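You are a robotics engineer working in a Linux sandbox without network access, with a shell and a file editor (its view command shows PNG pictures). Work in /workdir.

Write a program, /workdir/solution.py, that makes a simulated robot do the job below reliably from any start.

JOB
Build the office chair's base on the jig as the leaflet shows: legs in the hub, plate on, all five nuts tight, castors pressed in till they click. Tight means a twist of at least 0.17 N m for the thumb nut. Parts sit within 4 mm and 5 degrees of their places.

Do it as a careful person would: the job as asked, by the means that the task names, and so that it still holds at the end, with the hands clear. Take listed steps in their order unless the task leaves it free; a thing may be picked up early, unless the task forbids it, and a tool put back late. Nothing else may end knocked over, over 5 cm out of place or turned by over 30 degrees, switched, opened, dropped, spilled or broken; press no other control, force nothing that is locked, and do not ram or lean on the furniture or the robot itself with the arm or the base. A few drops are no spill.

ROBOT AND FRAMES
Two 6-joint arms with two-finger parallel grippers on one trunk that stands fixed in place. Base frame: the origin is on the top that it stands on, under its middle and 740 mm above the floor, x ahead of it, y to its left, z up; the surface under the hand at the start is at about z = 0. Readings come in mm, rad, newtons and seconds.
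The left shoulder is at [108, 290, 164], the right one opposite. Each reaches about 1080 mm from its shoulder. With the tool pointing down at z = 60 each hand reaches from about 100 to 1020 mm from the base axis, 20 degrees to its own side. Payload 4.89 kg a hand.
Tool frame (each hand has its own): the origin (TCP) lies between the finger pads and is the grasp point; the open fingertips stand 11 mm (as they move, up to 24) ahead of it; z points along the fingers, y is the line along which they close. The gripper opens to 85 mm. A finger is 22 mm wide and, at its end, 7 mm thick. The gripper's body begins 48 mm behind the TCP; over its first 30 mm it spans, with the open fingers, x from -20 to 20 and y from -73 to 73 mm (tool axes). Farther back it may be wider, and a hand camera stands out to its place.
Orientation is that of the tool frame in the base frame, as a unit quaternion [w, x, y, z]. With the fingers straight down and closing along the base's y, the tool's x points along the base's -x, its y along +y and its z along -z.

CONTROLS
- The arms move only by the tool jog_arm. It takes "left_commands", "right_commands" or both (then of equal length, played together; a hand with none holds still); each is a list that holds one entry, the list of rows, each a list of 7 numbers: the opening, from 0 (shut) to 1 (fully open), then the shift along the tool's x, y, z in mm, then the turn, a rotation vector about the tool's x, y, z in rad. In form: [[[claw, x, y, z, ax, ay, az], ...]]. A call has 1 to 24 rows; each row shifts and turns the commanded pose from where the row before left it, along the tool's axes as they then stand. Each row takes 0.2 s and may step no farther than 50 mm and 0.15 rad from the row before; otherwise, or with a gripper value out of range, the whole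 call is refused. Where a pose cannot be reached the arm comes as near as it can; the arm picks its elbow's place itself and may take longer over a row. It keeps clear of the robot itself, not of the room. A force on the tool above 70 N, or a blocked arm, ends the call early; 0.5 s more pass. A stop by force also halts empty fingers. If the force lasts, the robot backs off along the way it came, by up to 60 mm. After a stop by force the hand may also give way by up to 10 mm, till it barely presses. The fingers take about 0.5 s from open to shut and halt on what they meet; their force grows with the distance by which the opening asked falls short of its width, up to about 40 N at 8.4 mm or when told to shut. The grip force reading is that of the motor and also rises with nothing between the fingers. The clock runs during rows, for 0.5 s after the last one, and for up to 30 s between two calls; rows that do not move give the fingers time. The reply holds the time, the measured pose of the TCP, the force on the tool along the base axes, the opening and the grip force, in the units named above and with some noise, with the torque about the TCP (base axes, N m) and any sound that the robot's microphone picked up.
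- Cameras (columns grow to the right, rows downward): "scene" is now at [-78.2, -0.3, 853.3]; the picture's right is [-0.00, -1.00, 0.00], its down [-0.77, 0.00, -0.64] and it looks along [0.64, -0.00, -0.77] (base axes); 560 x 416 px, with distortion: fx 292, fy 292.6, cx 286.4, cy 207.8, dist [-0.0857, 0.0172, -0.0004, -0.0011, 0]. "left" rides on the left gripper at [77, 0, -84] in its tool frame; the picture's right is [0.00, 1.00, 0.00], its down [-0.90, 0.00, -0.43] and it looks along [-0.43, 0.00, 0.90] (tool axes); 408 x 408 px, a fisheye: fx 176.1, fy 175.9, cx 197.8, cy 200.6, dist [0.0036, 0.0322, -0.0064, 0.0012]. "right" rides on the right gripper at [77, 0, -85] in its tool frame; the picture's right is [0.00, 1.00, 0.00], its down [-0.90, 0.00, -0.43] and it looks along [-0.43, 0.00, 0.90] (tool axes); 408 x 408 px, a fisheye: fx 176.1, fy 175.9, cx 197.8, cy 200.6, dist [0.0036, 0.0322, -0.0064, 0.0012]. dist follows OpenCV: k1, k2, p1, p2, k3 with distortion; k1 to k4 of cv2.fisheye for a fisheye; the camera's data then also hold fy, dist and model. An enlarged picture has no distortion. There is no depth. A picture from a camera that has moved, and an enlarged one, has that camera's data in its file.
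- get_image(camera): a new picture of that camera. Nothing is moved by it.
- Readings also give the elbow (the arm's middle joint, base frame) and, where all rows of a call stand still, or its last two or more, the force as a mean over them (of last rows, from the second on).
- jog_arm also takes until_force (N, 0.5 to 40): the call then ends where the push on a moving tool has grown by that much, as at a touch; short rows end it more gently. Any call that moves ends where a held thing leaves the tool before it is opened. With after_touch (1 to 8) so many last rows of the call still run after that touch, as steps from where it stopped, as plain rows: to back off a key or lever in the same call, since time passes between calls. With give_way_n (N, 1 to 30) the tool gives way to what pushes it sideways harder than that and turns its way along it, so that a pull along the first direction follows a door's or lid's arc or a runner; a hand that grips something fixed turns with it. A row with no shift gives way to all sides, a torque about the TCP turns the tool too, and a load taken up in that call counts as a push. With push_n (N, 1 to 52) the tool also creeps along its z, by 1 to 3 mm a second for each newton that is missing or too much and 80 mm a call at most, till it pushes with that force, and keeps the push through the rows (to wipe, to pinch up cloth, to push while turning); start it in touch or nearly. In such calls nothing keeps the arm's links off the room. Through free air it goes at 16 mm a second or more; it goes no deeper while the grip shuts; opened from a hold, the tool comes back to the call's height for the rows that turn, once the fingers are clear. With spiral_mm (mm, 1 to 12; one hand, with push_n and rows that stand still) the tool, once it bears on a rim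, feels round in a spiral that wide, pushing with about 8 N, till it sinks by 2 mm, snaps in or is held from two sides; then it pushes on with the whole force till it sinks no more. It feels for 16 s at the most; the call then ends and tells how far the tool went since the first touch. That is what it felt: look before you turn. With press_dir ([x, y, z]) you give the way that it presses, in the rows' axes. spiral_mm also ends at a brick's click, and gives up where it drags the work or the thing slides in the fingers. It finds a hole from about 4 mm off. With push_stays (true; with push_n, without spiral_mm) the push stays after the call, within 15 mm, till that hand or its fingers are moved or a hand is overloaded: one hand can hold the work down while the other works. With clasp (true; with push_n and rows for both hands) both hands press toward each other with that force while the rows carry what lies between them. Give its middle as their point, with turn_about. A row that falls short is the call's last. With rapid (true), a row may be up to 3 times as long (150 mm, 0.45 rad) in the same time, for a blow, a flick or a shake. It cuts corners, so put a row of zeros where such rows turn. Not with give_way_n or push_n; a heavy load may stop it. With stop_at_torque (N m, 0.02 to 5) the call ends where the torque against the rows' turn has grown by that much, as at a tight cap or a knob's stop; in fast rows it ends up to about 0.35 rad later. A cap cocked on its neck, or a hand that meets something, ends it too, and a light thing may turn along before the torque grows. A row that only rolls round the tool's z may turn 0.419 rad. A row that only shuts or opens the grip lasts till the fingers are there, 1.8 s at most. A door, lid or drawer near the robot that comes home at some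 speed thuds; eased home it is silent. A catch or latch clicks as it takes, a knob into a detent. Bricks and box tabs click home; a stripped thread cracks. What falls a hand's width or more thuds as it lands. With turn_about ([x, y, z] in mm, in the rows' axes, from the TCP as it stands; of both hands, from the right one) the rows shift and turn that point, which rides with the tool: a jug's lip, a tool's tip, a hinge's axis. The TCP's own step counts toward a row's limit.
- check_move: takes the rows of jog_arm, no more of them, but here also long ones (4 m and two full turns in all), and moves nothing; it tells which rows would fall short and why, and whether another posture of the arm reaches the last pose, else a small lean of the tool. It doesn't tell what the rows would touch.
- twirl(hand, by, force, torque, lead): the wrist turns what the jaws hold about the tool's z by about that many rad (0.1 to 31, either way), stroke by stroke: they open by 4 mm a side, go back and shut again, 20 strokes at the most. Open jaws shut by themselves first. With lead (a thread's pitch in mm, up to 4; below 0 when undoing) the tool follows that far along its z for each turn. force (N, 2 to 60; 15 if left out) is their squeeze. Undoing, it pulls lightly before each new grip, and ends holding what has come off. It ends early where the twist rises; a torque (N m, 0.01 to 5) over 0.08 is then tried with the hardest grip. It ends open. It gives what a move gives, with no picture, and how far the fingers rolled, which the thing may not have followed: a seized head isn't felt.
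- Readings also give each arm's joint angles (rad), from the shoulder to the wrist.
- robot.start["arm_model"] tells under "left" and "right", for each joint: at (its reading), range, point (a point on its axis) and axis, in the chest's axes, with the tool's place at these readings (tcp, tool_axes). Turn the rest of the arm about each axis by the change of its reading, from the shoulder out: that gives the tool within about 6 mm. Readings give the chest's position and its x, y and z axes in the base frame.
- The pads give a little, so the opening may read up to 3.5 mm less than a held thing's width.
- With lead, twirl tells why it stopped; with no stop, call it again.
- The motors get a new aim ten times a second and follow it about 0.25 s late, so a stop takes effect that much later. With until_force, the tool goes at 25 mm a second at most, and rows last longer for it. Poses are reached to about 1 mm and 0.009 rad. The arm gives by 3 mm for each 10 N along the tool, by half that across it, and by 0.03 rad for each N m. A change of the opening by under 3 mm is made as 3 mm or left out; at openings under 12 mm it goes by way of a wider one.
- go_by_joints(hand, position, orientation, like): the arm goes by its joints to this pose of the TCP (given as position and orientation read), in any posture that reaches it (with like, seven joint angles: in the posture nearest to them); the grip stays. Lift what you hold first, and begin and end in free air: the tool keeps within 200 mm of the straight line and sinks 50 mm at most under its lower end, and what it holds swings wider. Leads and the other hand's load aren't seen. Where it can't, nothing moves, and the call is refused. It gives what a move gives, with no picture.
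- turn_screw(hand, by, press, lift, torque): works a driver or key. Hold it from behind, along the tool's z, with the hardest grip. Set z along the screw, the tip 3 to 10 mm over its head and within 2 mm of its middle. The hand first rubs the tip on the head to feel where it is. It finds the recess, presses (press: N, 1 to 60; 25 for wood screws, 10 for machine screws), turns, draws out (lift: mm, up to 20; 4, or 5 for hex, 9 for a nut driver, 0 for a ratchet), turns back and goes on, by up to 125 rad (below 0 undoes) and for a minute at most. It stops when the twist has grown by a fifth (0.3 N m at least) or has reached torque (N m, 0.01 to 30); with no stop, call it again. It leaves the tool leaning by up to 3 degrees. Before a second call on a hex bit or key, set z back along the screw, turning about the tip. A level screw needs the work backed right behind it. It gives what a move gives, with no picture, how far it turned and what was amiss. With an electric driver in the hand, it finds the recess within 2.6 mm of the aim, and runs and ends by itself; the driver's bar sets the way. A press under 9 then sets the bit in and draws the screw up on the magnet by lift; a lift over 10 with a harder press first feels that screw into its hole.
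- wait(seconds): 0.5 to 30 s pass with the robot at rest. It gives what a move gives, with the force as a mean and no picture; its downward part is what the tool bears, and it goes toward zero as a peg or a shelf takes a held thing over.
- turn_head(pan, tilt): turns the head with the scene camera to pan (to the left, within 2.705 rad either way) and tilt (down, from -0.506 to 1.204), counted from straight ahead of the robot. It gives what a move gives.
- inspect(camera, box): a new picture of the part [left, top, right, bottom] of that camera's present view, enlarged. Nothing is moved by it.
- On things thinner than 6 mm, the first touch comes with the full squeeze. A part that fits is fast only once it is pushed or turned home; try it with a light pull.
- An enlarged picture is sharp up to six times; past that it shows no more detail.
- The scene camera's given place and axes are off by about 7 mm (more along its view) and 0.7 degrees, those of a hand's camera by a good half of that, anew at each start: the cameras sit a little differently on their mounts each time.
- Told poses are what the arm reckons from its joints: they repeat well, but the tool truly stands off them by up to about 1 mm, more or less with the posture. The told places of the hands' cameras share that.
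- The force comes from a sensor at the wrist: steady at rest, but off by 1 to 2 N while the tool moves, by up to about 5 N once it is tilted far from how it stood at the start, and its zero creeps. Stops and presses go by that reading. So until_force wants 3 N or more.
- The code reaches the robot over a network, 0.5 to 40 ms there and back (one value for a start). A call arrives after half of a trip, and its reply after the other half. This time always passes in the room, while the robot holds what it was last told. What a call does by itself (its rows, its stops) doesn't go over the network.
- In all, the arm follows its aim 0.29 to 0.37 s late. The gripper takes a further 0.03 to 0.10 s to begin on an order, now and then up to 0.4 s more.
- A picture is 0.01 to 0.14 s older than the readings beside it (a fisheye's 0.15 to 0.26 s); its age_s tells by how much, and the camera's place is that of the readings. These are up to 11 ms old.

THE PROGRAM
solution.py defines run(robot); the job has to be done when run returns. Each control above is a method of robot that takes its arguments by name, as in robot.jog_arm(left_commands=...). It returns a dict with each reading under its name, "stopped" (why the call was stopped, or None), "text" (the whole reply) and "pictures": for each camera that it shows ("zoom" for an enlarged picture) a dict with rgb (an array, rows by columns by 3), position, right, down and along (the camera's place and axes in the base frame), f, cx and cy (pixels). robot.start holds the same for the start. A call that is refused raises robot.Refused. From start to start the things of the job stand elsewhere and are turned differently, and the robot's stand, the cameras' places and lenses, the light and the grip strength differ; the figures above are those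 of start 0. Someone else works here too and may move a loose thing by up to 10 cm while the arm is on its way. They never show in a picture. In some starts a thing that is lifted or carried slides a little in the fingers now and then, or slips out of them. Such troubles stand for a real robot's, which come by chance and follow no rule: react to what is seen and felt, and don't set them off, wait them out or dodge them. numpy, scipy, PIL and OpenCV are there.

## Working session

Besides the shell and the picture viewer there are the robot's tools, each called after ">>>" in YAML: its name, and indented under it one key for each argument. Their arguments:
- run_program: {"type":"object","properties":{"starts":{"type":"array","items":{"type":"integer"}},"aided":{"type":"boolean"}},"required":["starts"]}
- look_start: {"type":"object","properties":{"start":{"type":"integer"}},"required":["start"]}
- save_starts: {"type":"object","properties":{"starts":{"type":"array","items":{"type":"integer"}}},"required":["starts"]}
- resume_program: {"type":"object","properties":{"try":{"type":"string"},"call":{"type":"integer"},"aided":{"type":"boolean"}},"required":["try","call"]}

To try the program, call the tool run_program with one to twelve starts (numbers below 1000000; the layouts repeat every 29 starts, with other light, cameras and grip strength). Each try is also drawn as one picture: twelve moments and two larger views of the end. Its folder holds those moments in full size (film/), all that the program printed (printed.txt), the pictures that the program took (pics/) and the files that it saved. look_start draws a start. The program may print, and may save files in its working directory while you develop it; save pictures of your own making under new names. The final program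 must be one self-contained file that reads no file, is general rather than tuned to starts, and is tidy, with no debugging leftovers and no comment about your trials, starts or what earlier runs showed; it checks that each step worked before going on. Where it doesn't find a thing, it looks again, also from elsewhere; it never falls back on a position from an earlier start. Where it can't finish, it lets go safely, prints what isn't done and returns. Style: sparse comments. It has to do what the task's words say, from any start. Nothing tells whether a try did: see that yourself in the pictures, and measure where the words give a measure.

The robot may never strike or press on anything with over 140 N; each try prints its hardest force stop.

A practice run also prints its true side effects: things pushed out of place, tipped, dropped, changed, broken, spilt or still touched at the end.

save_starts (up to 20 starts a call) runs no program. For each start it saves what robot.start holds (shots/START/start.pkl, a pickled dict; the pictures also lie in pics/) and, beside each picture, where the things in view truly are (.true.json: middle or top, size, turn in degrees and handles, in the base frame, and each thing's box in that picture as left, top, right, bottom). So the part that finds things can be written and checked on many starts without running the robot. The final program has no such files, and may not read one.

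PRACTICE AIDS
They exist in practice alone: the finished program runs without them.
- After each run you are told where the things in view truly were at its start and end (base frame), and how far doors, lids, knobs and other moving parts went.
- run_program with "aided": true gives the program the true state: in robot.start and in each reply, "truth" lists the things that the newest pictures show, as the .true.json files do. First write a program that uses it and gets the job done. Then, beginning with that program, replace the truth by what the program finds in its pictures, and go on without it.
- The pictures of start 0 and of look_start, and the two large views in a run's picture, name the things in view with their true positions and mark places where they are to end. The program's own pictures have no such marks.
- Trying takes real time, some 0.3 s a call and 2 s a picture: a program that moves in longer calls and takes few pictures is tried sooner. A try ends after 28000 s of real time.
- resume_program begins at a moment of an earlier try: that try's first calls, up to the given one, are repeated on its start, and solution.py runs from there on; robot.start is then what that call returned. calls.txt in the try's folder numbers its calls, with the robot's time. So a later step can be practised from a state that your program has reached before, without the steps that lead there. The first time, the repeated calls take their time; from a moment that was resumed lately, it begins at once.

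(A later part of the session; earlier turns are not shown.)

```bash
cd /workdir/dev; cat src/a_geometry.py src/b_shapes.py src/c_models.py
```

```text
"""Builds the office chair's base on the jig: legs, clamp plate, thumb nuts, castors.

Lengths are in mm and poses are 4 x 4 matrices in the robot's base frame. Parts are found by fitting
edge models to the pictures, and every grasp and path is checked against a model of the bench.
"""
import contextlib
import itertools
from collections import Counter, namedtuple
from dataclasses import dataclass

import cv2
import numpy as np
from scipy.optimize import least_squares
from scipy.spatial import ConvexHull
from scipy.spatial.transform import Rotation


class Trouble(Exception):
    """A step did not work."""


# ---------------------------------------------------------------- geometry

def shift(x=0.0, y=0.0, z=0.0):
    pose = np.eye(4)
    pose[:3, 3] = x, y, z
    return pose


def turn(axis, degrees):
    i, j = {"x": (1, 2), "y": (2, 0), "z": (0, 1)}[axis]
    c, s = np.cos(np.radians(degrees)), np.sin(np.radians(degrees))
    pose = np.eye(4)
    pose[i, i], pose[i, j], pose[j, i], pose[j, j] = c, -s, s, c
    return pose


def frame(position, rotation):
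    pose = shift(*position)
    pose[:3, :3] = rotation
    return pose


def twist(vector):
    return frame(vector[:3], Rotation.from_rotvec(vector[3:]).as_matrix())


def untwist(pose):
    return np.r_[pose[:3, 3], Rotation.from_matrix(pose[:3, :3]).as_rotvec()]


def carry(pose, points):
    """Points (n, 3) moved by a pose, or by each of a stack of poses."""
    points = np.asarray(points, float)
    moved = points @ np.swapaxes(pose[..., :3, :3], -1, -2)
    return moved + (pose[..., :3, 3] if points.ndim == 1 else pose[..., None, :3, 3])


def unit(vector):
    vector = np.asarray(vector, float)
    return vector / np.maximum(np.linalg.norm(vector, axis=-1, keepdims=True), 1e-9)


def heading(pose):
    return np.degrees(np.arctan2(pose[1, 0], pose[0, 0]))


def lean(pose):
    return np.degrees(np.arccos(np.clip(pose[..., 2, 2], -1, 1)))


def apart(a, b):
    """Distance and angle in degrees between two poses."""
    step = untwist(inv(a) @ b)
    return np.linalg.norm(step[:3]), np.degrees(np.linalg.norm(step[3:]))


inv = np.linalg.inv
norm = np.linalg.norm
DOWN = turn("y", 180)


# ---------------------------------------------------------------- shapes

def box(x, y, z):
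    return np.array(list(itertools.product(x, y, z)), float)


def circle(centre, axis, radius, angles):
    """Points on a circle about a coordinate axis, with their outward directions."""
    k = "xyz".index(axis)
    outward = np.zeros((len(angles), 3))
    outward[:, (k + 1) % 3], outward[:, (k + 2) % 3] = np.cos(np.radians(angles)), np.sin(np.radians(angles))
    return np.asarray(centre, float) + radius * outward, outward


def drum(centre, axis, radius, ends, sides=16):
    along = np.eye(3)["xyz".index(axis)]
    rim = circle(centre, axis, radius, np.arange(sides) * 360 / sides)[0]
    return np.vstack([rim + end * along for end in ends])


class Shape:
    """Convex solids for hiding and clearance, and the edges that show in a picture."""

    def __init__(self, spacing=4.0):
        self.spacing = spacing
        self.solids, self.tubes = [], []
        self.corners, self.edges = np.zeros((0, 3)), np.zeros((0, 9))

    def solid(self, points):
        hull = ConvexHull(points)
        self.solids.append((np.unique(hull.equations.round(5), axis=0), hull.min_bound, hull.max_bound))
        self.corners = np.vstack([self.corners, hull.points[hull.vertices]])
        self.centre = (self.corners.min(0) + self.corners.max(0)) / 2
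        self.radius = norm(self.corners - self.centre, axis=1).max()
        return self

    def _samples(self, a, b):
        count = max(1, round(norm(b - a) / self.spacing))
        points = a + (b - a) * ((np.arange(count) + 0.5) / count)[:, None]
        return np.c_[points, np.tile(unit(b - a), (count, 1)), np.zeros((count, 3))]

    def line(self, *points, bright=(0, 0, 0)):
        """bright points to the lighter side where that is known."""
        points = np.array(points, float)
        rows = np.vstack([self._samples(a, b) for a, b in zip(points, points[1:])])
        rows[:, 6:] = bright
        self.edges = np.vstack([self.edges, rows])

    def ring(self, centre, axis, radius, span=(0, 360), bright=0):
        """bright is 1 where the outside is known to be the lighter side, -1 for the inside."""
        turns = (span[1] - span[0]) / 360
        count = round(turns * max(12, 2 * np.pi * radius / self.spacing))
        points, outward = circle(centre, axis, radius, span[0] + 360 * turns * (np.arange(count) + 0.5) / count)
        tangents = np.cross(np.eye(3)["xyz".index(axis)], outward)
        self.edges = np.vstack([self.edges, np.c_[points, tangents, bright * outward]])

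    def tube(self, a, b, radius, arc=(0, 0, 0)):
        """A round outline; where it is not a whole tube, arc points from the axis to its chord, in radii."""
        self.tubes.append((self._samples(np.array(a, float), np.array(b, float)), radius, np.array(arc)))

    def skin(self):
        """Points on the surface, as balls of no size."""
        points = np.vstack([self.corners[::1 + len(self.corners) // 60], self.edges[::1 + len(self.edges) // 60, :3]])
        return np.c_[points, np.zeros(len(points))]

    def hides(self, points, eye, skin=0.5):
        rays = eye - points
        hidden = np.zeros(len(points), bool)
        for planes, _, _ in self.solids:
            height = points @ planes[:, :3].T + planes[:, 3] + skin
            rate = rays @ planes[:, :3].T + 1e-9
            crossing = -height / rate
            enter = np.where(rate < 0, crossing, 0).max(1).clip(0)
            hidden |= enter < np.where(rate > 0, crossing, 1).min(1).clip(None, 1)
        return hidden

    def outline(self, eye):
        """Rows of point, tangent and lighter side for the edges seen from eye, in the shape's frame."""
        rows = [self.edges]
        for samples, radius, arc in self.tubes:
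            sight = eye - samples[0, :3]
            sight -= samples[0, 3:6] * (sight @ samples[0, 3:6])
            cosine = min(radius / max(norm(sight), 1e-6), 1.0)
            for side in (-1, 1):
                offset = cosine * unit(sight) + side * np.sqrt(1 - cosine ** 2) * np.cross(samples[0, 3:6], unit(sight))
                if offset @ arc >= arc @ arc:
                    rows.append(samples + np.r_[radius * offset, np.zeros(6)])
        rows = np.vstack(rows)
        return rows[~self.hides(rows[:, :3], eye)]

    def distance(self, points, reach):
        """A lower bound of the distance to the surface, below zero inside; looked at up to reach."""
        distance = np.full(len(points), np.inf)
        near = np.flatnonzero(norm(points - self.centre, axis=1) < self.radius + reach)
        for planes, low, high in self.solids:
            outside = norm(np.maximum(low - points[near], points[near] - high).clip(0), axis=1)
            close = outside < reach[near]
            gap = (points[near[close]] @ planes[:, :3].T + planes[:, 3]).max(1)
            gap = np.where(gap > 0, np.maximum(gap, outside[close]), gap)
            distance[near[close]] = np.minimum(distance[near[close]], gap)
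        return distance


# ---------------------------------------------------------------- the parts and the bench

FIFTHS = [turn("z", 72 * k) for k in range(5)]
HUB_TOP = 62.0
STUD = turn("z", 36) @ shift(57.3)
SOCKET = shift(253.1, 0, 20.7)
AXLE = np.array([20.0, 0.0, 35.0])


def leg_shape():
    """In the hub's frame, as mounted along x."""
    shape = Shape(5)
    cuts = [(38.8, 18.5, 0, -39), (75.8, 12, 0, -39), (93.3, 24, 1.9, -29.4), (240.8, 17.75, 13.3, -5.1)]
    for pair in zip(cuts, cuts[1:]):
        shape.solid(np.vstack([box([x], [-half, half], [top, foot]) for x, half, top, foot in pair]))
    socket = SOCKET[:3, 3]
    shape.solid(drum(socket, "z", 17.8, (-25, 0)))
    shape.ring(socket, "z", 17.8)
    shape.ring(socket, "z", 5.6, bright=1)
    shape.tube(socket - (0, 0, 20), socket, 17.8)
    shape.line((38.8, -18.5, 0), (38.8, 18.5, 0))

    def deck(x, y):
        return x, y, np.interp(x, (93.3, 240.8), (1.9, 13.3))

    for side in (-1, 1):
        shape.line(*[(x, side * half, top) for x, half, top, _ in cuts])
        shape.line(*[(x, side * half, foot) for x, half, _, foot in cuts])
        shape.line((38.8, side * 18.5, 0), (38.8, side * 18.5, -39))
        shape.line(deck(98.2, side * 15), deck(228.3, side * 15), bright=(0, side, 0))
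        for near in 98.2 + 33.08 * np.arange(4):
            far = near + 30.88
            shape.line(deck(near, side * 2), deck(near, side * 13), bright=(-1, 0, 0))
            shape.line(deck(far, side * 2), deck(far, side * 13), bright=(1, 0, 0))
    return shape


def plate_shape():
    shape = Shape(5)
    shape.solid(drum((0, 0, 0), "z", 74, (0, 3), 30)).solid(drum((0, 0, 0), "z", 28, (3, 17)))
    shape.ring((0, 0, 3), "z", 74)
    shape.ring((0, 0, 17), "z", 28)
    shape.ring((0, 0, 17), "z", 25)
    for fifth in FIFTHS:
        shape.ring(carry(fifth @ STUD, (0, 0, 3)), "z", 3.5)
    return shape


def nut_shape():
    shape = Shape(2)
    shape.solid(drum((0, 0, 0), "z", 11.6, (9.5, 21))).solid(drum((0, 0, 0), "z", 6.7, (0, 9.5)))
    angles = np.arange(33) * 360 / 32
    lobes = circle((0, 0, 0), "z", 11.75 + 0.55 * np.cos(np.radians(8 * angles))[:, None], angles)[0]
    for height in (9.5, 21):
        shape.line(*(lobes + (0, 0, height)))
    shape.ring((0, 0, 0), "z", 6.7)
    shape.tube((0, 0, 0), (0, 0, 9.5), 6.7)
    return shape


def castor_shape():
    """From the collar's seat, z toward the wheels and y along their axle."""
    shape = Shape(3)
    hood = circle(AXLE, "y", 28.5, np.linspace(93, 242, 7))[0]
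    for side in (-1, 1):
        across = np.array([0, side, 0])
        shape.solid(np.vstack([drum(AXLE, "y", 25, (12 * side, 17 * side), 20), drum(AXLE, "y", 23.2, (7.4 * side, 24 * side), 20)]))
        shape.ring(AXLE + 24 * across, "y", 23.3, bright=-1)
        shape.ring(AXLE + 24 * across, "y", 17.6, bright=1)
        shape.ring(AXLE + 22 * across, "y", 28.5, (93, 242))
        shape.ring(AXLE + 7.4 * across, "y", 23.1, (-80, 80))
        shape.tube(AXLE + 9.5 * across, AXLE + 21.5 * across, 24.8)
    shape.solid(np.vstack([hood + (0, 22, 0), hood - (0, 22, 0)]))
    shape.tube(AXLE - (0, 22, 0), AXLE + (0, 22, 0), 28.5, arc=(hood[[0, -1]].mean(0) - AXLE) / 28.5)
    for end in (*hood[[0, -1]], *circle(AXLE, "y", 26, (93, 242))[0]):
        shape.line(end - (0, 22, 0), end + (0, 22, 0))
    shape.solid(drum((0, 0, 0), "z", 5.5, (-22, 0), 10)).solid(drum((0, 0, 0), "z", 8.4, (0, 33), 10))
    shape.tube((0, 0, -19), (0, 0, 0), 5.5)
    shape.tube((0, 0, 2), (0, 0, 26), 8.3)
    for height, radius in ((-22, 3.8), (2, 8.3)):
        shape.ring((0, 0, height), "z", radius)
    return shape


def hub_shape():
    """From the middle of its top."""
    shape = Shape(4)
    shape.solid(drum((0, 0, 0), "z", 74, (-HUB_TOP, -40), 20))
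    shape.solid(np.vstack([carry(fifth, box([38.3], [-19.2, 19.2], [-40, 0])) for fifth in FIFTHS]))
    shape.ring((0, 0, -3.8), "z", 23.1)
    for k, fifth in enumerate(FIFTHS):
        shape.line(*carry(fifth, [(72.8, -13.3, 0), (38.3, -19.2, 0), (38.3, 19.2, 0), (72.8, 13.3, 0)]))
        shape.ring((0, 0, 0), "z", 74, (72 * k + 10.4, 72 * k + 61.6))
        wedge = np.vstack([circle((0, 0, 0), "z", 74, np.linspace(10.4, 61.6, 5))[0],
                           circle((0, 0, 0), "z", 42.8, [26.6, 45.4])[0]])
        shape.solid(carry(fifth, np.vstack([wedge, wedge - (0, 0, 40)])))
        shape.solid(carry(fifth @ STUD, drum((0, 0, 0), "z", 3, (0, 10), 6)))
    return shape


def jig_shape():
    """The board, its five blocks and the strip beside it, from the table under the hub."""
    shape = Shape(12)
    shape.solid(np.vstack([carry(fifth, box([-218], [-150, 150], [0, 12])) for fifth in FIFTHS]))
    for fifth in FIFTHS:
        shape.solid(carry(fifth, box([206, 241], [-20, 20], [12, 47])))
        shape.line(*carry(fifth, [(-218, -140, 12), (-218, 140, 12)]))
    return shape.solid(box([-223, 156], [316, 354], [0, 28.5]))


def leaflet_shape():
    """The leaflet on its stand, from the middle of its lower edge."""
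    shape = Shape(14)
    shape.solid(np.vstack([box([0, -3], [-210, 210], [4]), box([-151, -154], [-210, 210], [263])]))
    shape.solid(box([-190, 0], [-210, 210], [0, 4]))
    shape.line((0, -210, 4), (-151, -210, 263), (-151, 210, 263), (0, 210, 4), (0, -210, 4))
    shape.line((-20, -210, 4), (-190, -210, 4), (-190, 210, 4), (-20, 210, 4))
    for side in (-131, 131):
        shape.solid(np.vstack([box([-180, 0], [side - 1, side + 1], [4]), box([-122], [side - 1, side + 1], [205])]))
        shape.line((-40, side + np.sign(side), 4), (-180, side + np.sign(side), 4))
    return shape


LEG, PLATE, NUT, CASTOR = leg_shape(), plate_shape(), nut_shape(), castor_shape()
HUB, JIG, LEAFLET = hub_shape(), jig_shape(), leaflet_shape()
ROOM = Shape().solid(box([-2000, 2000], [-2000, 2000], [-100, 0])).solid(box([-2000, 2000], [-900, -630], [0, 2000]))
MAST = Shape().solid(box([-160, 20], [-60, 60], [0, 950]))
PARKED = Shape().solid(box([270, 510], [-480, -235], [365, 700]))
```

```bash
cd /workdir/dev; cat src/d_vision.py
```

```text
# ---------------------------------------------------------------- seeing

@dataclass(eq=False)
class Thing:
    shape: Shape
    pose: np.ndarray
    loose: bool = False

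    @property
    def centre(self):
        return carry(self.pose, self.shape.centre)

    def hides(self, points, eye, skin=0.5):
        rays = unit(eye - points)
        near = norm(np.cross(self.centre - points, rays), axis=1) < self.shape.radius + abs(skin)
        local = inv(self.pose)
        near[near] = self.shape.hides(carry(local, points[near]), carry(local, eye), skin)
        return near


class Picture:
    def __init__(self, data, mount, balls):
        """mount corrects the camera's told pose; balls (x, y, z, radius) stand for the robot."""
        self.data, self.mount = data, mount
        self.told = frame(data["position"], np.transpose([data["right"], data["down"], data["along"]]))
        self.balls = balls[norm(balls[:, :3] - self.eye, axis=1) > balls[:, 3] + 15]
        self.tones = np.sqrt(data["rgb"].astype(np.float32) / 255)
        self.blurred = {}

    @property
    def eye(self):
        return (self.told @ self.mount)[:3, 3]

    def project(self, points, nudge=np.eye(4)):
        data, pose = self.data, self.told @ self.mount @ nudge
        x, y, z = np.moveaxis((points - pose[:3, 3]) @ pose[:3, :3], -1, 0)
        if data.get("model") == "fisheye":
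            radius = np.hypot(x, y) + 1e-9
            angle = np.arctan2(radius, z)
            gain = angle * np.polyval([*data["dist"][3::-1], 1], np.minimum(angle, 1.6) ** 2) / radius
        else:
            gain = 1 / np.maximum(z, 1e-3)
            if data.get("model"):
                gain *= np.polyval([*data["dist"][1::-1], 1], np.minimum((x * x + y * y) * gain ** 2, 2))
        return np.stack([data["cx"] + data["f"] * gain * x, data["cy"] + data.get("fy", data["f"]) * gain * y], -1)

    def scale(self, point):
        """Pixels to the millimetre."""
        return self.data["f"] / norm(point - self.eye)

    def frames(self, pixels):
        inside = np.all((pixels > 4) & (pixels < np.array(self.tones.shape[1::-1]) - 5), axis=-1)
        if self.data.get("model") == "fisheye":
            inside &= norm(pixels - (self.data["cx"], self.data["cy"]), axis=-1) < 0.46 * len(self.tones)
        return inside

    def shows(self, points, scenery=(), skin=0.5):
        shown = self.frames(self.project(points))
        rays, toward = points[shown] - self.eye, self.balls[:, :3] - self.eye
        depth = np.clip(unit(rays) @ toward.T, 0, norm(rays, axis=1)[:, None])
        miss = (toward ** 2).sum(1) - 2 * depth * (unit(rays) @ toward.T) + depth ** 2
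        shown[shown] = np.all(miss > (self.balls[:, 3] + 2) ** 2, axis=1)
        for thing in scenery:
            shown[shown] = ~thing.hides(points[shown], self.eye, skin)
        return shown

    def smooth(self, grain):
        """The blurred picture and the noise of a difference across that grain."""
        if grain not in self.blurred:
            image = cv2.GaussianBlur(self.tones, (0, 0), 0.8 * grain)
            noise = np.percentile(norm(image[::3, 2 * grain:] - image[::3, :-2 * grain], axis=2), 30)
            self.blurred[grain] = image, noise
        return self.blurred[grain]

    def edges(self, shape, pose, scenery):
        """The shape's edge rows that this picture should show, in the shape's frame."""
        rows = shape.outline(carry(inv(pose), self.eye))
        return rows[self.shows(carry(pose, rows[:, :3]), scenery)]

    def trace(self, rows, pose):
        """Pixels of edge rows, the direction across each, and whether that is known to be the lighter side."""
        pixels = self.project(carry(pose, rows[:, :3]))
        along = unit(self.project(carry(pose, rows[:, :3] + 0.1 * rows[:, 3:6])) - pixels)
        across = along[:, ::-1] * (-1, 1)
        lighter = ((self.project(carry(pose, rows[:, :3] + 0.1 * rows[:, 6:])) - pixels) * across).sum(1)
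        return pixels, across * np.where(lighter < 0, -1, 1)[:, None], np.any(rows[:, 6:], axis=1)


def sample(image, pixels):
    pixels = pixels.astype(np.float32)
    return cv2.remap(image, pixels[..., 0], pixels[..., 1], cv2.INTER_CUBIC, borderMode=cv2.BORDER_REPLICATE)


def match(picture, rows, pose, window):
    """For each edge row the likeliest edge within window pixels: its place, the way across it and its weight."""
    pixels, across, sided = picture.trace(rows, pose)
    grain = max(1, round(window / 5))
    image, noise = picture.smooth(grain)
    steps = np.arange(-window - grain, window + 1.1 * grain, grain / 4)
    probes = pixels[:, None] + steps[:, None] * across[:, None]
    profile = np.mean([sample(image, probes + k * grain * across[:, None, ::-1] * (-1, 1)) for k in (-2, -1, 0, 1, 2)], axis=0)
    change, steps = profile[:, 8:] - profile[:, :-8], steps[5:-5]
    strength = norm(change, axis=2) * ((change.sum(2) > 0) | ~sided[:, None])
    before, middle, after = strength[:, :-2], strength[:, 1:-1], strength[:, 2:]
    peaks = (middle - 1.5 * noise - 0.005).clip(0) * (middle >= before) * (middle > after)
    best = np.arange(len(rows)), np.argmax(np.sqrt(peaks) * np.exp(-(steps / window) ** 2), axis=1)
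    vertex = (before - after)[best] / np.minimum(2 * (before - 2 * middle + after)[best], -1e-6)
    offset = steps[best[1]] + grain / 4 * vertex.clip(-1, 1)
    return pixels + offset[:, None] * across, across, (peaks[best] / 0.03).clip(0, 1)


Fit = namedtuple("Fit", "pose share evidence")


def likeliest(fits):
    return max(fits, key=lambda found: found.evidence)


def fit(shape, pose, pictures, slack, windows=(5, 3, 1.5, 0.8), scenery=(), pivot=None, mount_slack=None):
    """Lays the shape's edges onto the pictures; gives the pose and how well the edges are met.

    slack is how far the pose may be off about the pivot (mm and degrees). With mount_slack the pictures' mount
    is corrected as well.
    """
    pivot = shift(*carry(pose, shape.centre)) if pivot is None else pivot
    slack = np.r_[slack, [] if mount_slack is None else mount_slack]
    slack = np.where(np.arange(len(slack)) % 6 < 3, slack, np.radians(slack))
    numbers, start = np.zeros(len(slack)), inv(pivot) @ pose

    def misses(numbers):
        now = pivot @ twist(numbers[:6] * slack[:6]) @ start
        nudge = np.eye(4) if mount_slack is None else twist(numbers[6:] * slack[6:])
        return np.concatenate([((picture.project(carry(now, rows[:, :3]), nudge) - found) * across).sum(1)
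                               for picture, rows, found, across, _, _ in views])

    for window in windows:
        views = []
        for picture in pictures:
            rows = picture.edges(shape, pose, scenery)
            if len(rows) >= 12:
                scale = picture.scale(pivot[:3, 3])
                width = max(2.0, window * scale)
                views.append((picture, rows, *match(picture, rows, pose, width),
                              np.tile([width, 0.3 + 0.15 * scale, min(1.0, 30 / len(rows))], (len(rows), 1))))
        if not views:
            return Fit(pose, 0.0, -np.inf)
        weights = np.concatenate([view[4] for view in views])
        width, error, share = np.vstack([view[5] for view in views]).T
        for _ in range(3):
            miss = misses(numbers)
            slopes = np.transpose([(misses(numbers + 1e-3 * step) - miss) / 1e-3 for step in np.eye(len(slack))])
            trust = weights * share / error ** 2 / (1 + (3 * miss / width) ** 2)
            numbers -= np.linalg.solve(slopes.T * trust @ slopes + np.eye(len(slack)), slopes.T * trust @ miss + numbers)
        pose = pivot @ twist(numbers[:6] * slack[:6]) @ start
        if mount_slack is not None:
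            for picture in pictures:
                picture.mount = picture.mount @ twist(numbers[6:] * slack[6:])
            miss, numbers[6:] = misses(np.r_[numbers[:6], np.zeros(6)]), 0
        else:
            miss = misses(numbers)
    met = np.sqrt(weights) * (abs(miss) < 2 * error)
    return Fit(pose, float(met.mean()), float((met - 0.45).sum() - (numbers ** 2).sum()))


def search(shape, poses, pictures, span, step, scenery=(), count=4):
    """The best few of these poses, each tried at level offsets of up to span."""
    ticks = np.arange(-span, span + step / 2, step)
    offsets = box(ticks, ticks, [0])
    scores, counts = np.zeros((len(poses), len(offsets))), np.zeros((len(poses), len(offsets)))
    ways = circle((0, 0, 0), "z", 1, np.arange(16) * 22.5)[1][:, :2].astype(np.float32)
    for picture in pictures:
        reach = max(1, round(0.7 * step * picture.scale(carry(poses[0], shape.centre))))
        image, noise = picture.smooth(max(1, reach // 3))
        slope = np.stack([cv2.Sobel(image.sum(2), cv2.CV_32F, *order) for order in ((1, 0), (0, 1))], -1) * max(1, reach // 3) / 7
        size = norm(slope, axis=2, keepdims=True) + 1e-6
        answer = np.sqrt(((size - 2 * noise - 0.005) / 0.1).clip(0, 1)) * (slope @ ways.T / size).clip(0) ** 8
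        answer = cv2.dilate(answer, cv2.getStructuringElement(cv2.MORPH_ELLIPSE, (2 * reach + 1,) * 2))
        answer = np.dstack([answer, np.maximum(answer, np.roll(answer, 8, axis=2))]) - 0.7 * answer.mean(2, keepdims=True)
        for k, pose in enumerate(poses):
            rows = picture.edges(shape, pose, scenery) if span < shape.radius / 2 else shape.outline(carry(inv(pose), picture.eye))
            rows = rows[::1 + len(rows) // 150]
            _, across, sided = picture.trace(rows, pose)
            pixels = picture.project(carry(pose, rows[:, :3]) + offsets[:, None]).round()
            inside = picture.frames(pixels)
            u, v = np.moveaxis((pixels * inside[..., None]).astype(int), -1, 0)
            scores[k] += (answer[v, u, np.argmax(across @ ways.T, axis=1) + 16 * ~sided] * inside).sum(1)
            counts[k] += inside.sum(1)
    scores /= counts + 0.2 * counts.max() + 1
    best = []
    for index in np.argsort(-scores, axis=None)[:400]:
        k, j = divmod(index, len(offsets))
        pose = shift(*offsets[j]) @ poses[k]
        if len(best) < count and all(norm(carry(pose, shape.corners) - carry(other, shape.corners), axis=1).max() > 3 * step
                                     for other in best):
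            best.append(pose)
    return best
```

```bash
cd /workdir/dev; cat src/e_arm.py
```

```text
# ---------------------------------------------------------------- the arms

TOOL_LENGTH = 242.0
JOINT_LOW = np.array([-2.2, -1.2, 0.25, 0.25, 0.4, -3.0])
JOINT_HIGH = np.array([1.5, 1.7, 2.65, 3.0, np.pi - 0.4, 3.0])
PLAY = 12.0
BACK = 50.0
HOME = (-0.05, -0.35, 1.75, 1.4, np.pi / 2, 0)
CAMERA = frame((77, 0, -84.5), [[0, -0.9026, -0.4305], [1, 0, 0], [0, -0.4305, 0.9026]])


def fingertip(width):
    """How far the fingertips stand ahead of the TCP at an opening."""
    return np.sqrt(57.15 ** 2 - (width / 2 - 4.9) ** 2) - 32


def hand_balls(width):
    """The gripper and its camera as balls (x, y, z, radius) in the tool frame."""
    half, tip = width / 2, fingertip(width)
    finger = [(x, half + 3.7, tip - z, 3.7) for x in (-7.5, 0, 7.5) for z in (3.5, 10, 17, 24, 31)]
    finger += [(x, half + y, tip - z, r) for x in (-6, 6) for y, z, r in ((10, 38, 8), (17, 45, 9), (24, 52, 10))]
    finger += [(0, 0.55 * half + 30, tip - 72, 21), (0, 0.3 * half + 12, -68, 21), (0, 42, -92, 24)]
    body = [(0, 0, -105, 42), (0, 0, -145, 46), (0, 0, -190, 46), (80, 0, -100, 28), (55, 0, -130, 28), (-55, 0, -140, 32)]
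    return np.vstack([finger, np.array(finger) * (1, -1, 1, 1), body])


def spin(axis, angles):
    return Rotation.from_rotvec(np.outer(angles, np.eye(3)["xyz".index(axis)])).as_matrix()


class Linkage:
    """One arm's kinematics. The left arm is the mirror image of the right."""

    def __init__(self, side):
        self.mirror = np.diag([1.0, -1.0 if side == "left" else 1.0, 1.0, 1.0])
        self.shoulder = np.array([60.0, -420.0, 164.0])

    def _points(self, q):
        def out(angle, length):
            return length * np.c_[np.sin(angle), 0 * angle, np.cos(angle)]
        elbow = out(q[:, 1], 425)
        wrist = elbow + out(q[:, 1] + q[:, 2], 392)
        return elbow, wrist, wrist + out(q[:, 1] + q[:, 2] - q[:, 3] + np.pi / 2, 100) + (0, 134, 0)

    def forward(self, q):
        swing = spin("z", q[:, 0])
        poses = np.tile(np.eye(4), (len(q), 1, 1))
        poses[:, :3, :3] = (swing @ spin("y", q[:, 1] + q[:, 2] - q[:, 3]) @ spin("x", np.pi / 2 - q[:, 4])
                            @ DOWN[:3, :3] @ spin("z", q[:, 5]))
        poses[:, :3, 3] = self.shoulder + (swing @ self._points(q)[2][..., None])[..., 0] + TOOL_LENGTH * poses[:, :3, 2]
        return self.mirror @ poses @ self.mirror

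    def solve(self, poses):
        """Joint angles for a stack of tool poses, and which of them lie within the joints' ranges."""
        poses = self.mirror @ poses @ self.mirror
        x, y, z = (poses[:, :3, 3] - TOOL_LENGTH * poses[:, :3, 2] - self.shoulder).T
        radius = np.maximum(np.hypot(x, y), 135)
        q1 = np.arctan2(y, x) - np.arcsin(134 / radius)
        local = spin("z", -q1) @ poses[:, :3, :3]
        pitch, roll = np.arctan2(-local[:, 0, 2], -local[:, 2, 2]), np.arcsin(np.clip(-local[:, 1, 2], -1, 1))
        out, up = np.sqrt(radius ** 2 - 134 ** 2) - 100 * np.cos(pitch), z + 100 * np.sin(pitch)
        q3 = np.arccos(np.clip((out ** 2 + up ** 2 - 425 ** 2 - 392 ** 2) / (2 * 425 * 392), -1, 1))
        q2 = np.arctan2(out, up) - np.arctan2(392 * np.sin(q3), 425 + 392 * np.cos(q3))
        rest = DOWN[:3, :3] @ spin("x", roll) @ spin("y", -pitch) @ local
        q = np.c_[q1, q2, q3, q2 + q3 - pitch, np.pi / 2 + roll, np.arctan2(rest[:, 1, 0], rest[:, 0, 0])]
        return q, np.all((q > JOINT_LOW) & (q < JOINT_HIGH), axis=1)

    def balls(self, q):
        """The links as balls (x, y, z, radius), for a stack of joint angles."""
        elbow, wrist, hand = self._points(q)
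        y = np.array([0, 1, 0])
        links = [(k * elbow + 138 * y, 52) for k in np.linspace(0.3, 0.9, 9)]
        links += [(elbow + k * y, 60) for k in (20, 85, 150)]
        links += [(elbow + k * (wrist - elbow) + 7 * y, 42) for k in np.linspace(0.15, 0.9, 7)]
        links += [(wrist + k * y, 46) for k in (-10, 60, 134)] + [(hand, 50), (1.5 * hand - 0.5 * (wrist + 134 * y), 42)]
        centres = np.stack([centre for centre, _ in links], 1) @ np.swapaxes(spin("z", q[:, 0]), 1, 2) + self.shoulder
        return np.dstack([carry(self.mirror, centres), np.tile([radius for _, radius in links], (len(q), 1))])


def placed(pose, balls):
    centres = carry(pose, balls[:, :3])
    return np.concatenate([centres, np.broadcast_to(balls[:, 3:], (*centres.shape[:-1], 1))], -1)


def gap(balls, things, most=25.0):
    """How far each ball is from the nearest thing, up to most."""
    gaps = np.full(len(balls), most)
    reach = balls[:, 3] + most
    for thing in things:
        corners = carry(thing.pose, thing.shape.corners)
        near = np.flatnonzero(balls[:, 2] - reach < corners[:, 2].max())
        for k in (1, 0):
            near = near[abs(balls[near, k] - balls[near, k].clip(corners[:, k].min(), corners[:, k].max())) < reach[near]]
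        if len(near):
            distance = thing.shape.distance(carry(inv(thing.pose), balls[near, :3]), reach[near])
            gaps[near] = np.minimum(gaps[near], distance - balls[near, 3])
    return gaps


def between(a, b, shares):
    step = untwist(inv(a) @ b)
    return np.array([a @ twist(share * step) for share in shares])


class Arm(Linkage):
    """Moves one arm, and knows what it holds."""

    def __init__(self, bench, side):
        super().__init__(side)
        self.bench, self.side = bench, side
        self.aim, self.claw = self.pose, 1.0
        self.mount = np.eye(4)
        self.parked = Thing(PARKED, self.mirror)
        self.load, self.hold, self.grasp = None, None, None

    def read(self, name):
        return self.bench.reading[f"{self.side}_{name}"]

    @property
    def pose(self):
        w, x, y, z = self.read("orientation")
        return frame(self.read("position"), Rotation.from_quat([x, y, z, w]).as_matrix())

    @property
    def joints(self):
        return np.delete(self.read("joint angles"), 2)

    @property
    def width(self):
        return float(np.clip(self.read("gripper_width"), 0, 85))

    @property
    def holding(self):
        return self.load is not None and self.width > self.grasp.width / 2

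    @property
    def other(self):
        return next(arm for arm in self.bench.arms if arm is not self)

    def body(self):
        return np.vstack([self.balls(self.joints[None])[0], placed(self.pose, hand_balls(self.width))])

    def clearance(self, poses, width, things, load=None, most=25.0):
        """The least gap at each tool pose, the links' gaps counting half; minus infinity where it is out of reach."""
        q, reached = self.solve(poses)
        hand = hand_balls(width) if load is None else np.vstack([hand_balls(width), load])
        gaps = np.where(reached, most, -np.inf)
        for balls, share in ((self.balls(q[reached]) + (0, 0, 0, 4), 0.5), (placed(poses[reached], hand), 1.0)):
            found = share * gap(balls.reshape(-1, 4), [*things, self.other.parked], most / share)
            gaps[reached] = np.minimum(gaps[reached], found.reshape(balls.shape[:2]).min(1))
        return gaps

    def jog(self, poses, rest=0, **options):
        """Plays one row to each pose and then some rows at rest; gives the reason if it was stopped."""
        poses = [self.aim, *poses]
        poses += [poses[-1]] * rest
        rows = [[self.claw, *map(float, untwist(inv(a) @ b))] for a, b in zip(poses, poses[1:])]
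        for first in range(0, len(rows), 24):
            stopped = self.bench.call("jog_arm", **{f"{self.side}_commands": [rows[first:first + 24]]}, **options)["stopped"]
            if stopped:
                break
        distance, angle = apart(poses[-1], self.pose)
        astray = stopped or "push_n" in options or distance > 2.5 or angle > 1.2
        self.aim = self.pose if astray else between(poses[-1], self.pose, [0.5])[0]
        return stopped

    def line(self, goal, stride=20.0, rest=0, **options):
        distance, angle = apart(self.aim, goal)
        count = int(max(distance / stride, angle / 5)) + 1
        return self.jog(between(self.aim, goal, np.arange(1, count + 1) / count), rest, **options)

    def press(self, force, **options):
        """Pushes straight down."""
        return self.jog([], rest=6, push_n=force, press_dir=[-float(value) for value in self.aim[2, :3]], **options)

    def grip(self, width):
        self.claw = float(np.clip(width / 85, 0, 1))
        self.jog([], rest=1)

    def back_off(self):
        self.line(self.aim @ shift(z=-BACK), stride=12, rest=2)

    def let_go(self):
        thing, self.load = self.load, None
        thing.pose = self.pose @ self.hold
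        self.grip(max(self.width, self.grasp.width) + PLAY)
        self.back_off()
        return thing

    def check_load(self):
        if not self.holding:
            raise Trouble(f"the {self.side} hand has lost its load")

    def route(self, goal):
        """Tool poses for a clear way to the goal."""
        things = [thing for thing in self.bench.things if thing is not self.load]
        load = None if self.load is None else placed(self.hold, self.load.shape.skin())
        width = max(self.width, 85 * self.claw)
        start, end = self.solve(np.array([self.aim, goal]))[0]
        raise_arm = np.array([0, -1, 0, -1, 0, 0])
        ways = [[start + a * raise_arm, end + b * raise_arm] for a, b in sorted(
            itertools.product((0, 0.08, 0.18, 0.32, 0.5), repeat=2), key=sum)]
        chance = np.random.default_rng(0)
        ways += [[start + 0.1 * raise_arm, (start + end) / 2 + 0.3 * raise_arm + chance.normal(0, 0.35, 6), end + 0.1 * raise_arm]
                 for _ in range(40)]
        best, best_score = None, -np.inf
        for way in ways:
            rows = [self._stretch(a, b) for a, b in zip([start, *way], [*way, end]) if abs(a - b).max() > 1e-6]
            dense = self.forward(np.vstack([start[None], *[fine for fine, _ in rows]]))
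            gaps = self.clearance(dense, width, things, load)
            gone = np.r_[0, np.cumsum(norm(np.diff(dense[:, :3, 3], axis=0), axis=1))]
            wanted = np.minimum(18, np.minimum(gaps[0] + 0.15 * gone, gaps[-1] + 0.15 * (gone[-1] - gone)) - 1)
            score = np.min(gaps - wanted) if gaps.min() >= min(gaps[0], gaps[-1], 6) - 2 and gaps.min() > -np.inf else -np.inf
            if score > best_score:
                best, best_score = [pose for _, coarse in rows for pose in self.forward(coarse)], score
            if score >= 0:
                break
        if best is None:
            raise Trouble(f"the {self.side} arm has no clear way")
        return best

    def _stretch(self, a, b):
        """Joint angles from a to b: close together for checking, and one to a row, eased at both ends."""
        poses = self.forward(np.linspace(a, b, 21))
        steps = np.array([apart(first, second) for first, second in zip(poses, poses[1:])]).max(0) * 20
        size = max(steps[0] / (32 if self.load else 42), steps[1] / 7.5, abs(a - b).max() / 0.16)
        count = int(size) + 3
        pace = np.minimum(1, np.minimum(np.arange(count) + 1, count - np.arange(count)) / 2.5)
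        return np.linspace(a, b, int(3 * size) + 3)[1:], a + np.outer(np.cumsum(pace) / pace.sum(), b - a)

    def travel(self, goal):
        """Through free air to the goal, and to rest there."""
        self.other.make_way()
        stopped = self.jog(self.route(goal), rest=2)
        if not stopped and apart(self.aim, goal)[0] > 0.5:
            stopped = self.line(goal, rest=2)
        if stopped:
            raise Trouble(f"the {self.side} arm was stopped: {stopped}")

    def make_way(self):
        home = self.forward(np.array([HOME]))[0]
        if apart(self.pose, home)[0] > 30 and self.jog(self.route(home)):
            raise Trouble(f"the {self.side} arm could not make way")

    def regard(self, point, distance, tilt=0, unlike=None):
        """Brings the camera this far from the point, at about this tilt and on another side than unlike, if it can."""
        views = [(a, t, r, d) for t in (0, 15, 30, 45) for a in range(0, 360 if t else 1, 45)
                 for r in range(0, 360, 45) for d in (1, 1.3, 1.7)]
        poses = np.array([shift(*point) @ turn("z", a) @ turn("y", t) @ turn("z", r) @ DOWN @ shift(-77, 0, 84.5 - d * distance)
                          for a, t, r, d in views])
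        eyes = carry(poses, CAMERA[:3, 3])
        tilts, distances = np.array(views)[:, [1, 3]].T
        costs = norm((self.solve(poses)[0] - self.joints) * (2, 2, 2, 1, 1, 0.6), axis=1) + abs(tilts - tilt) / 12 + 6 * distances
        if unlike is not None:
            costs += 100 * (unit(eyes - point) @ unit(unlike - point) > np.cos(np.radians(24)))
        costs[self.clearance(poses, 85, self.bench.things) < 12] = np.inf
        for k in np.argsort(costs)[:np.sum(costs < np.inf)]:
            if not any(thing.hides(point[None] + (0, 0, 25), eyes[k])[0] for thing in self.bench.things if thing.shape is LEAFLET):
                self.claw = 1.0
                self.travel(poses[k])
                return True
        return False

    def picture(self, point=None, radius=0.0):
        """The hand camera's whole view, or the part around a point, enlarged."""
        if point is None:
            data = self.bench.call("get_image", camera=self.side)["pictures"][self.side]
        else:
            lens = self.bench.lenses[self.side]
            x, y, z = carry(inv(self.pose @ CAMERA @ self.mount), point)
            middle = (lens["cx"], lens["cy"]) + lens["f"] * np.arctan2(np.hypot(x, y), z) * unit([x, y])
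            half = np.clip(lens["f"] * np.arctan(radius / norm([x, y, z])), 34, 130)
            middle = middle.clip(half, len(lens["rgb"]) - half)
            corners = [int(value) for value in np.r_[middle - half, middle + half]]
            data = self.bench.call("inspect", camera=self.side, box=corners)["pictures"]["zoom"]
        return Picture(data, self.mount, self.bench.body())
```

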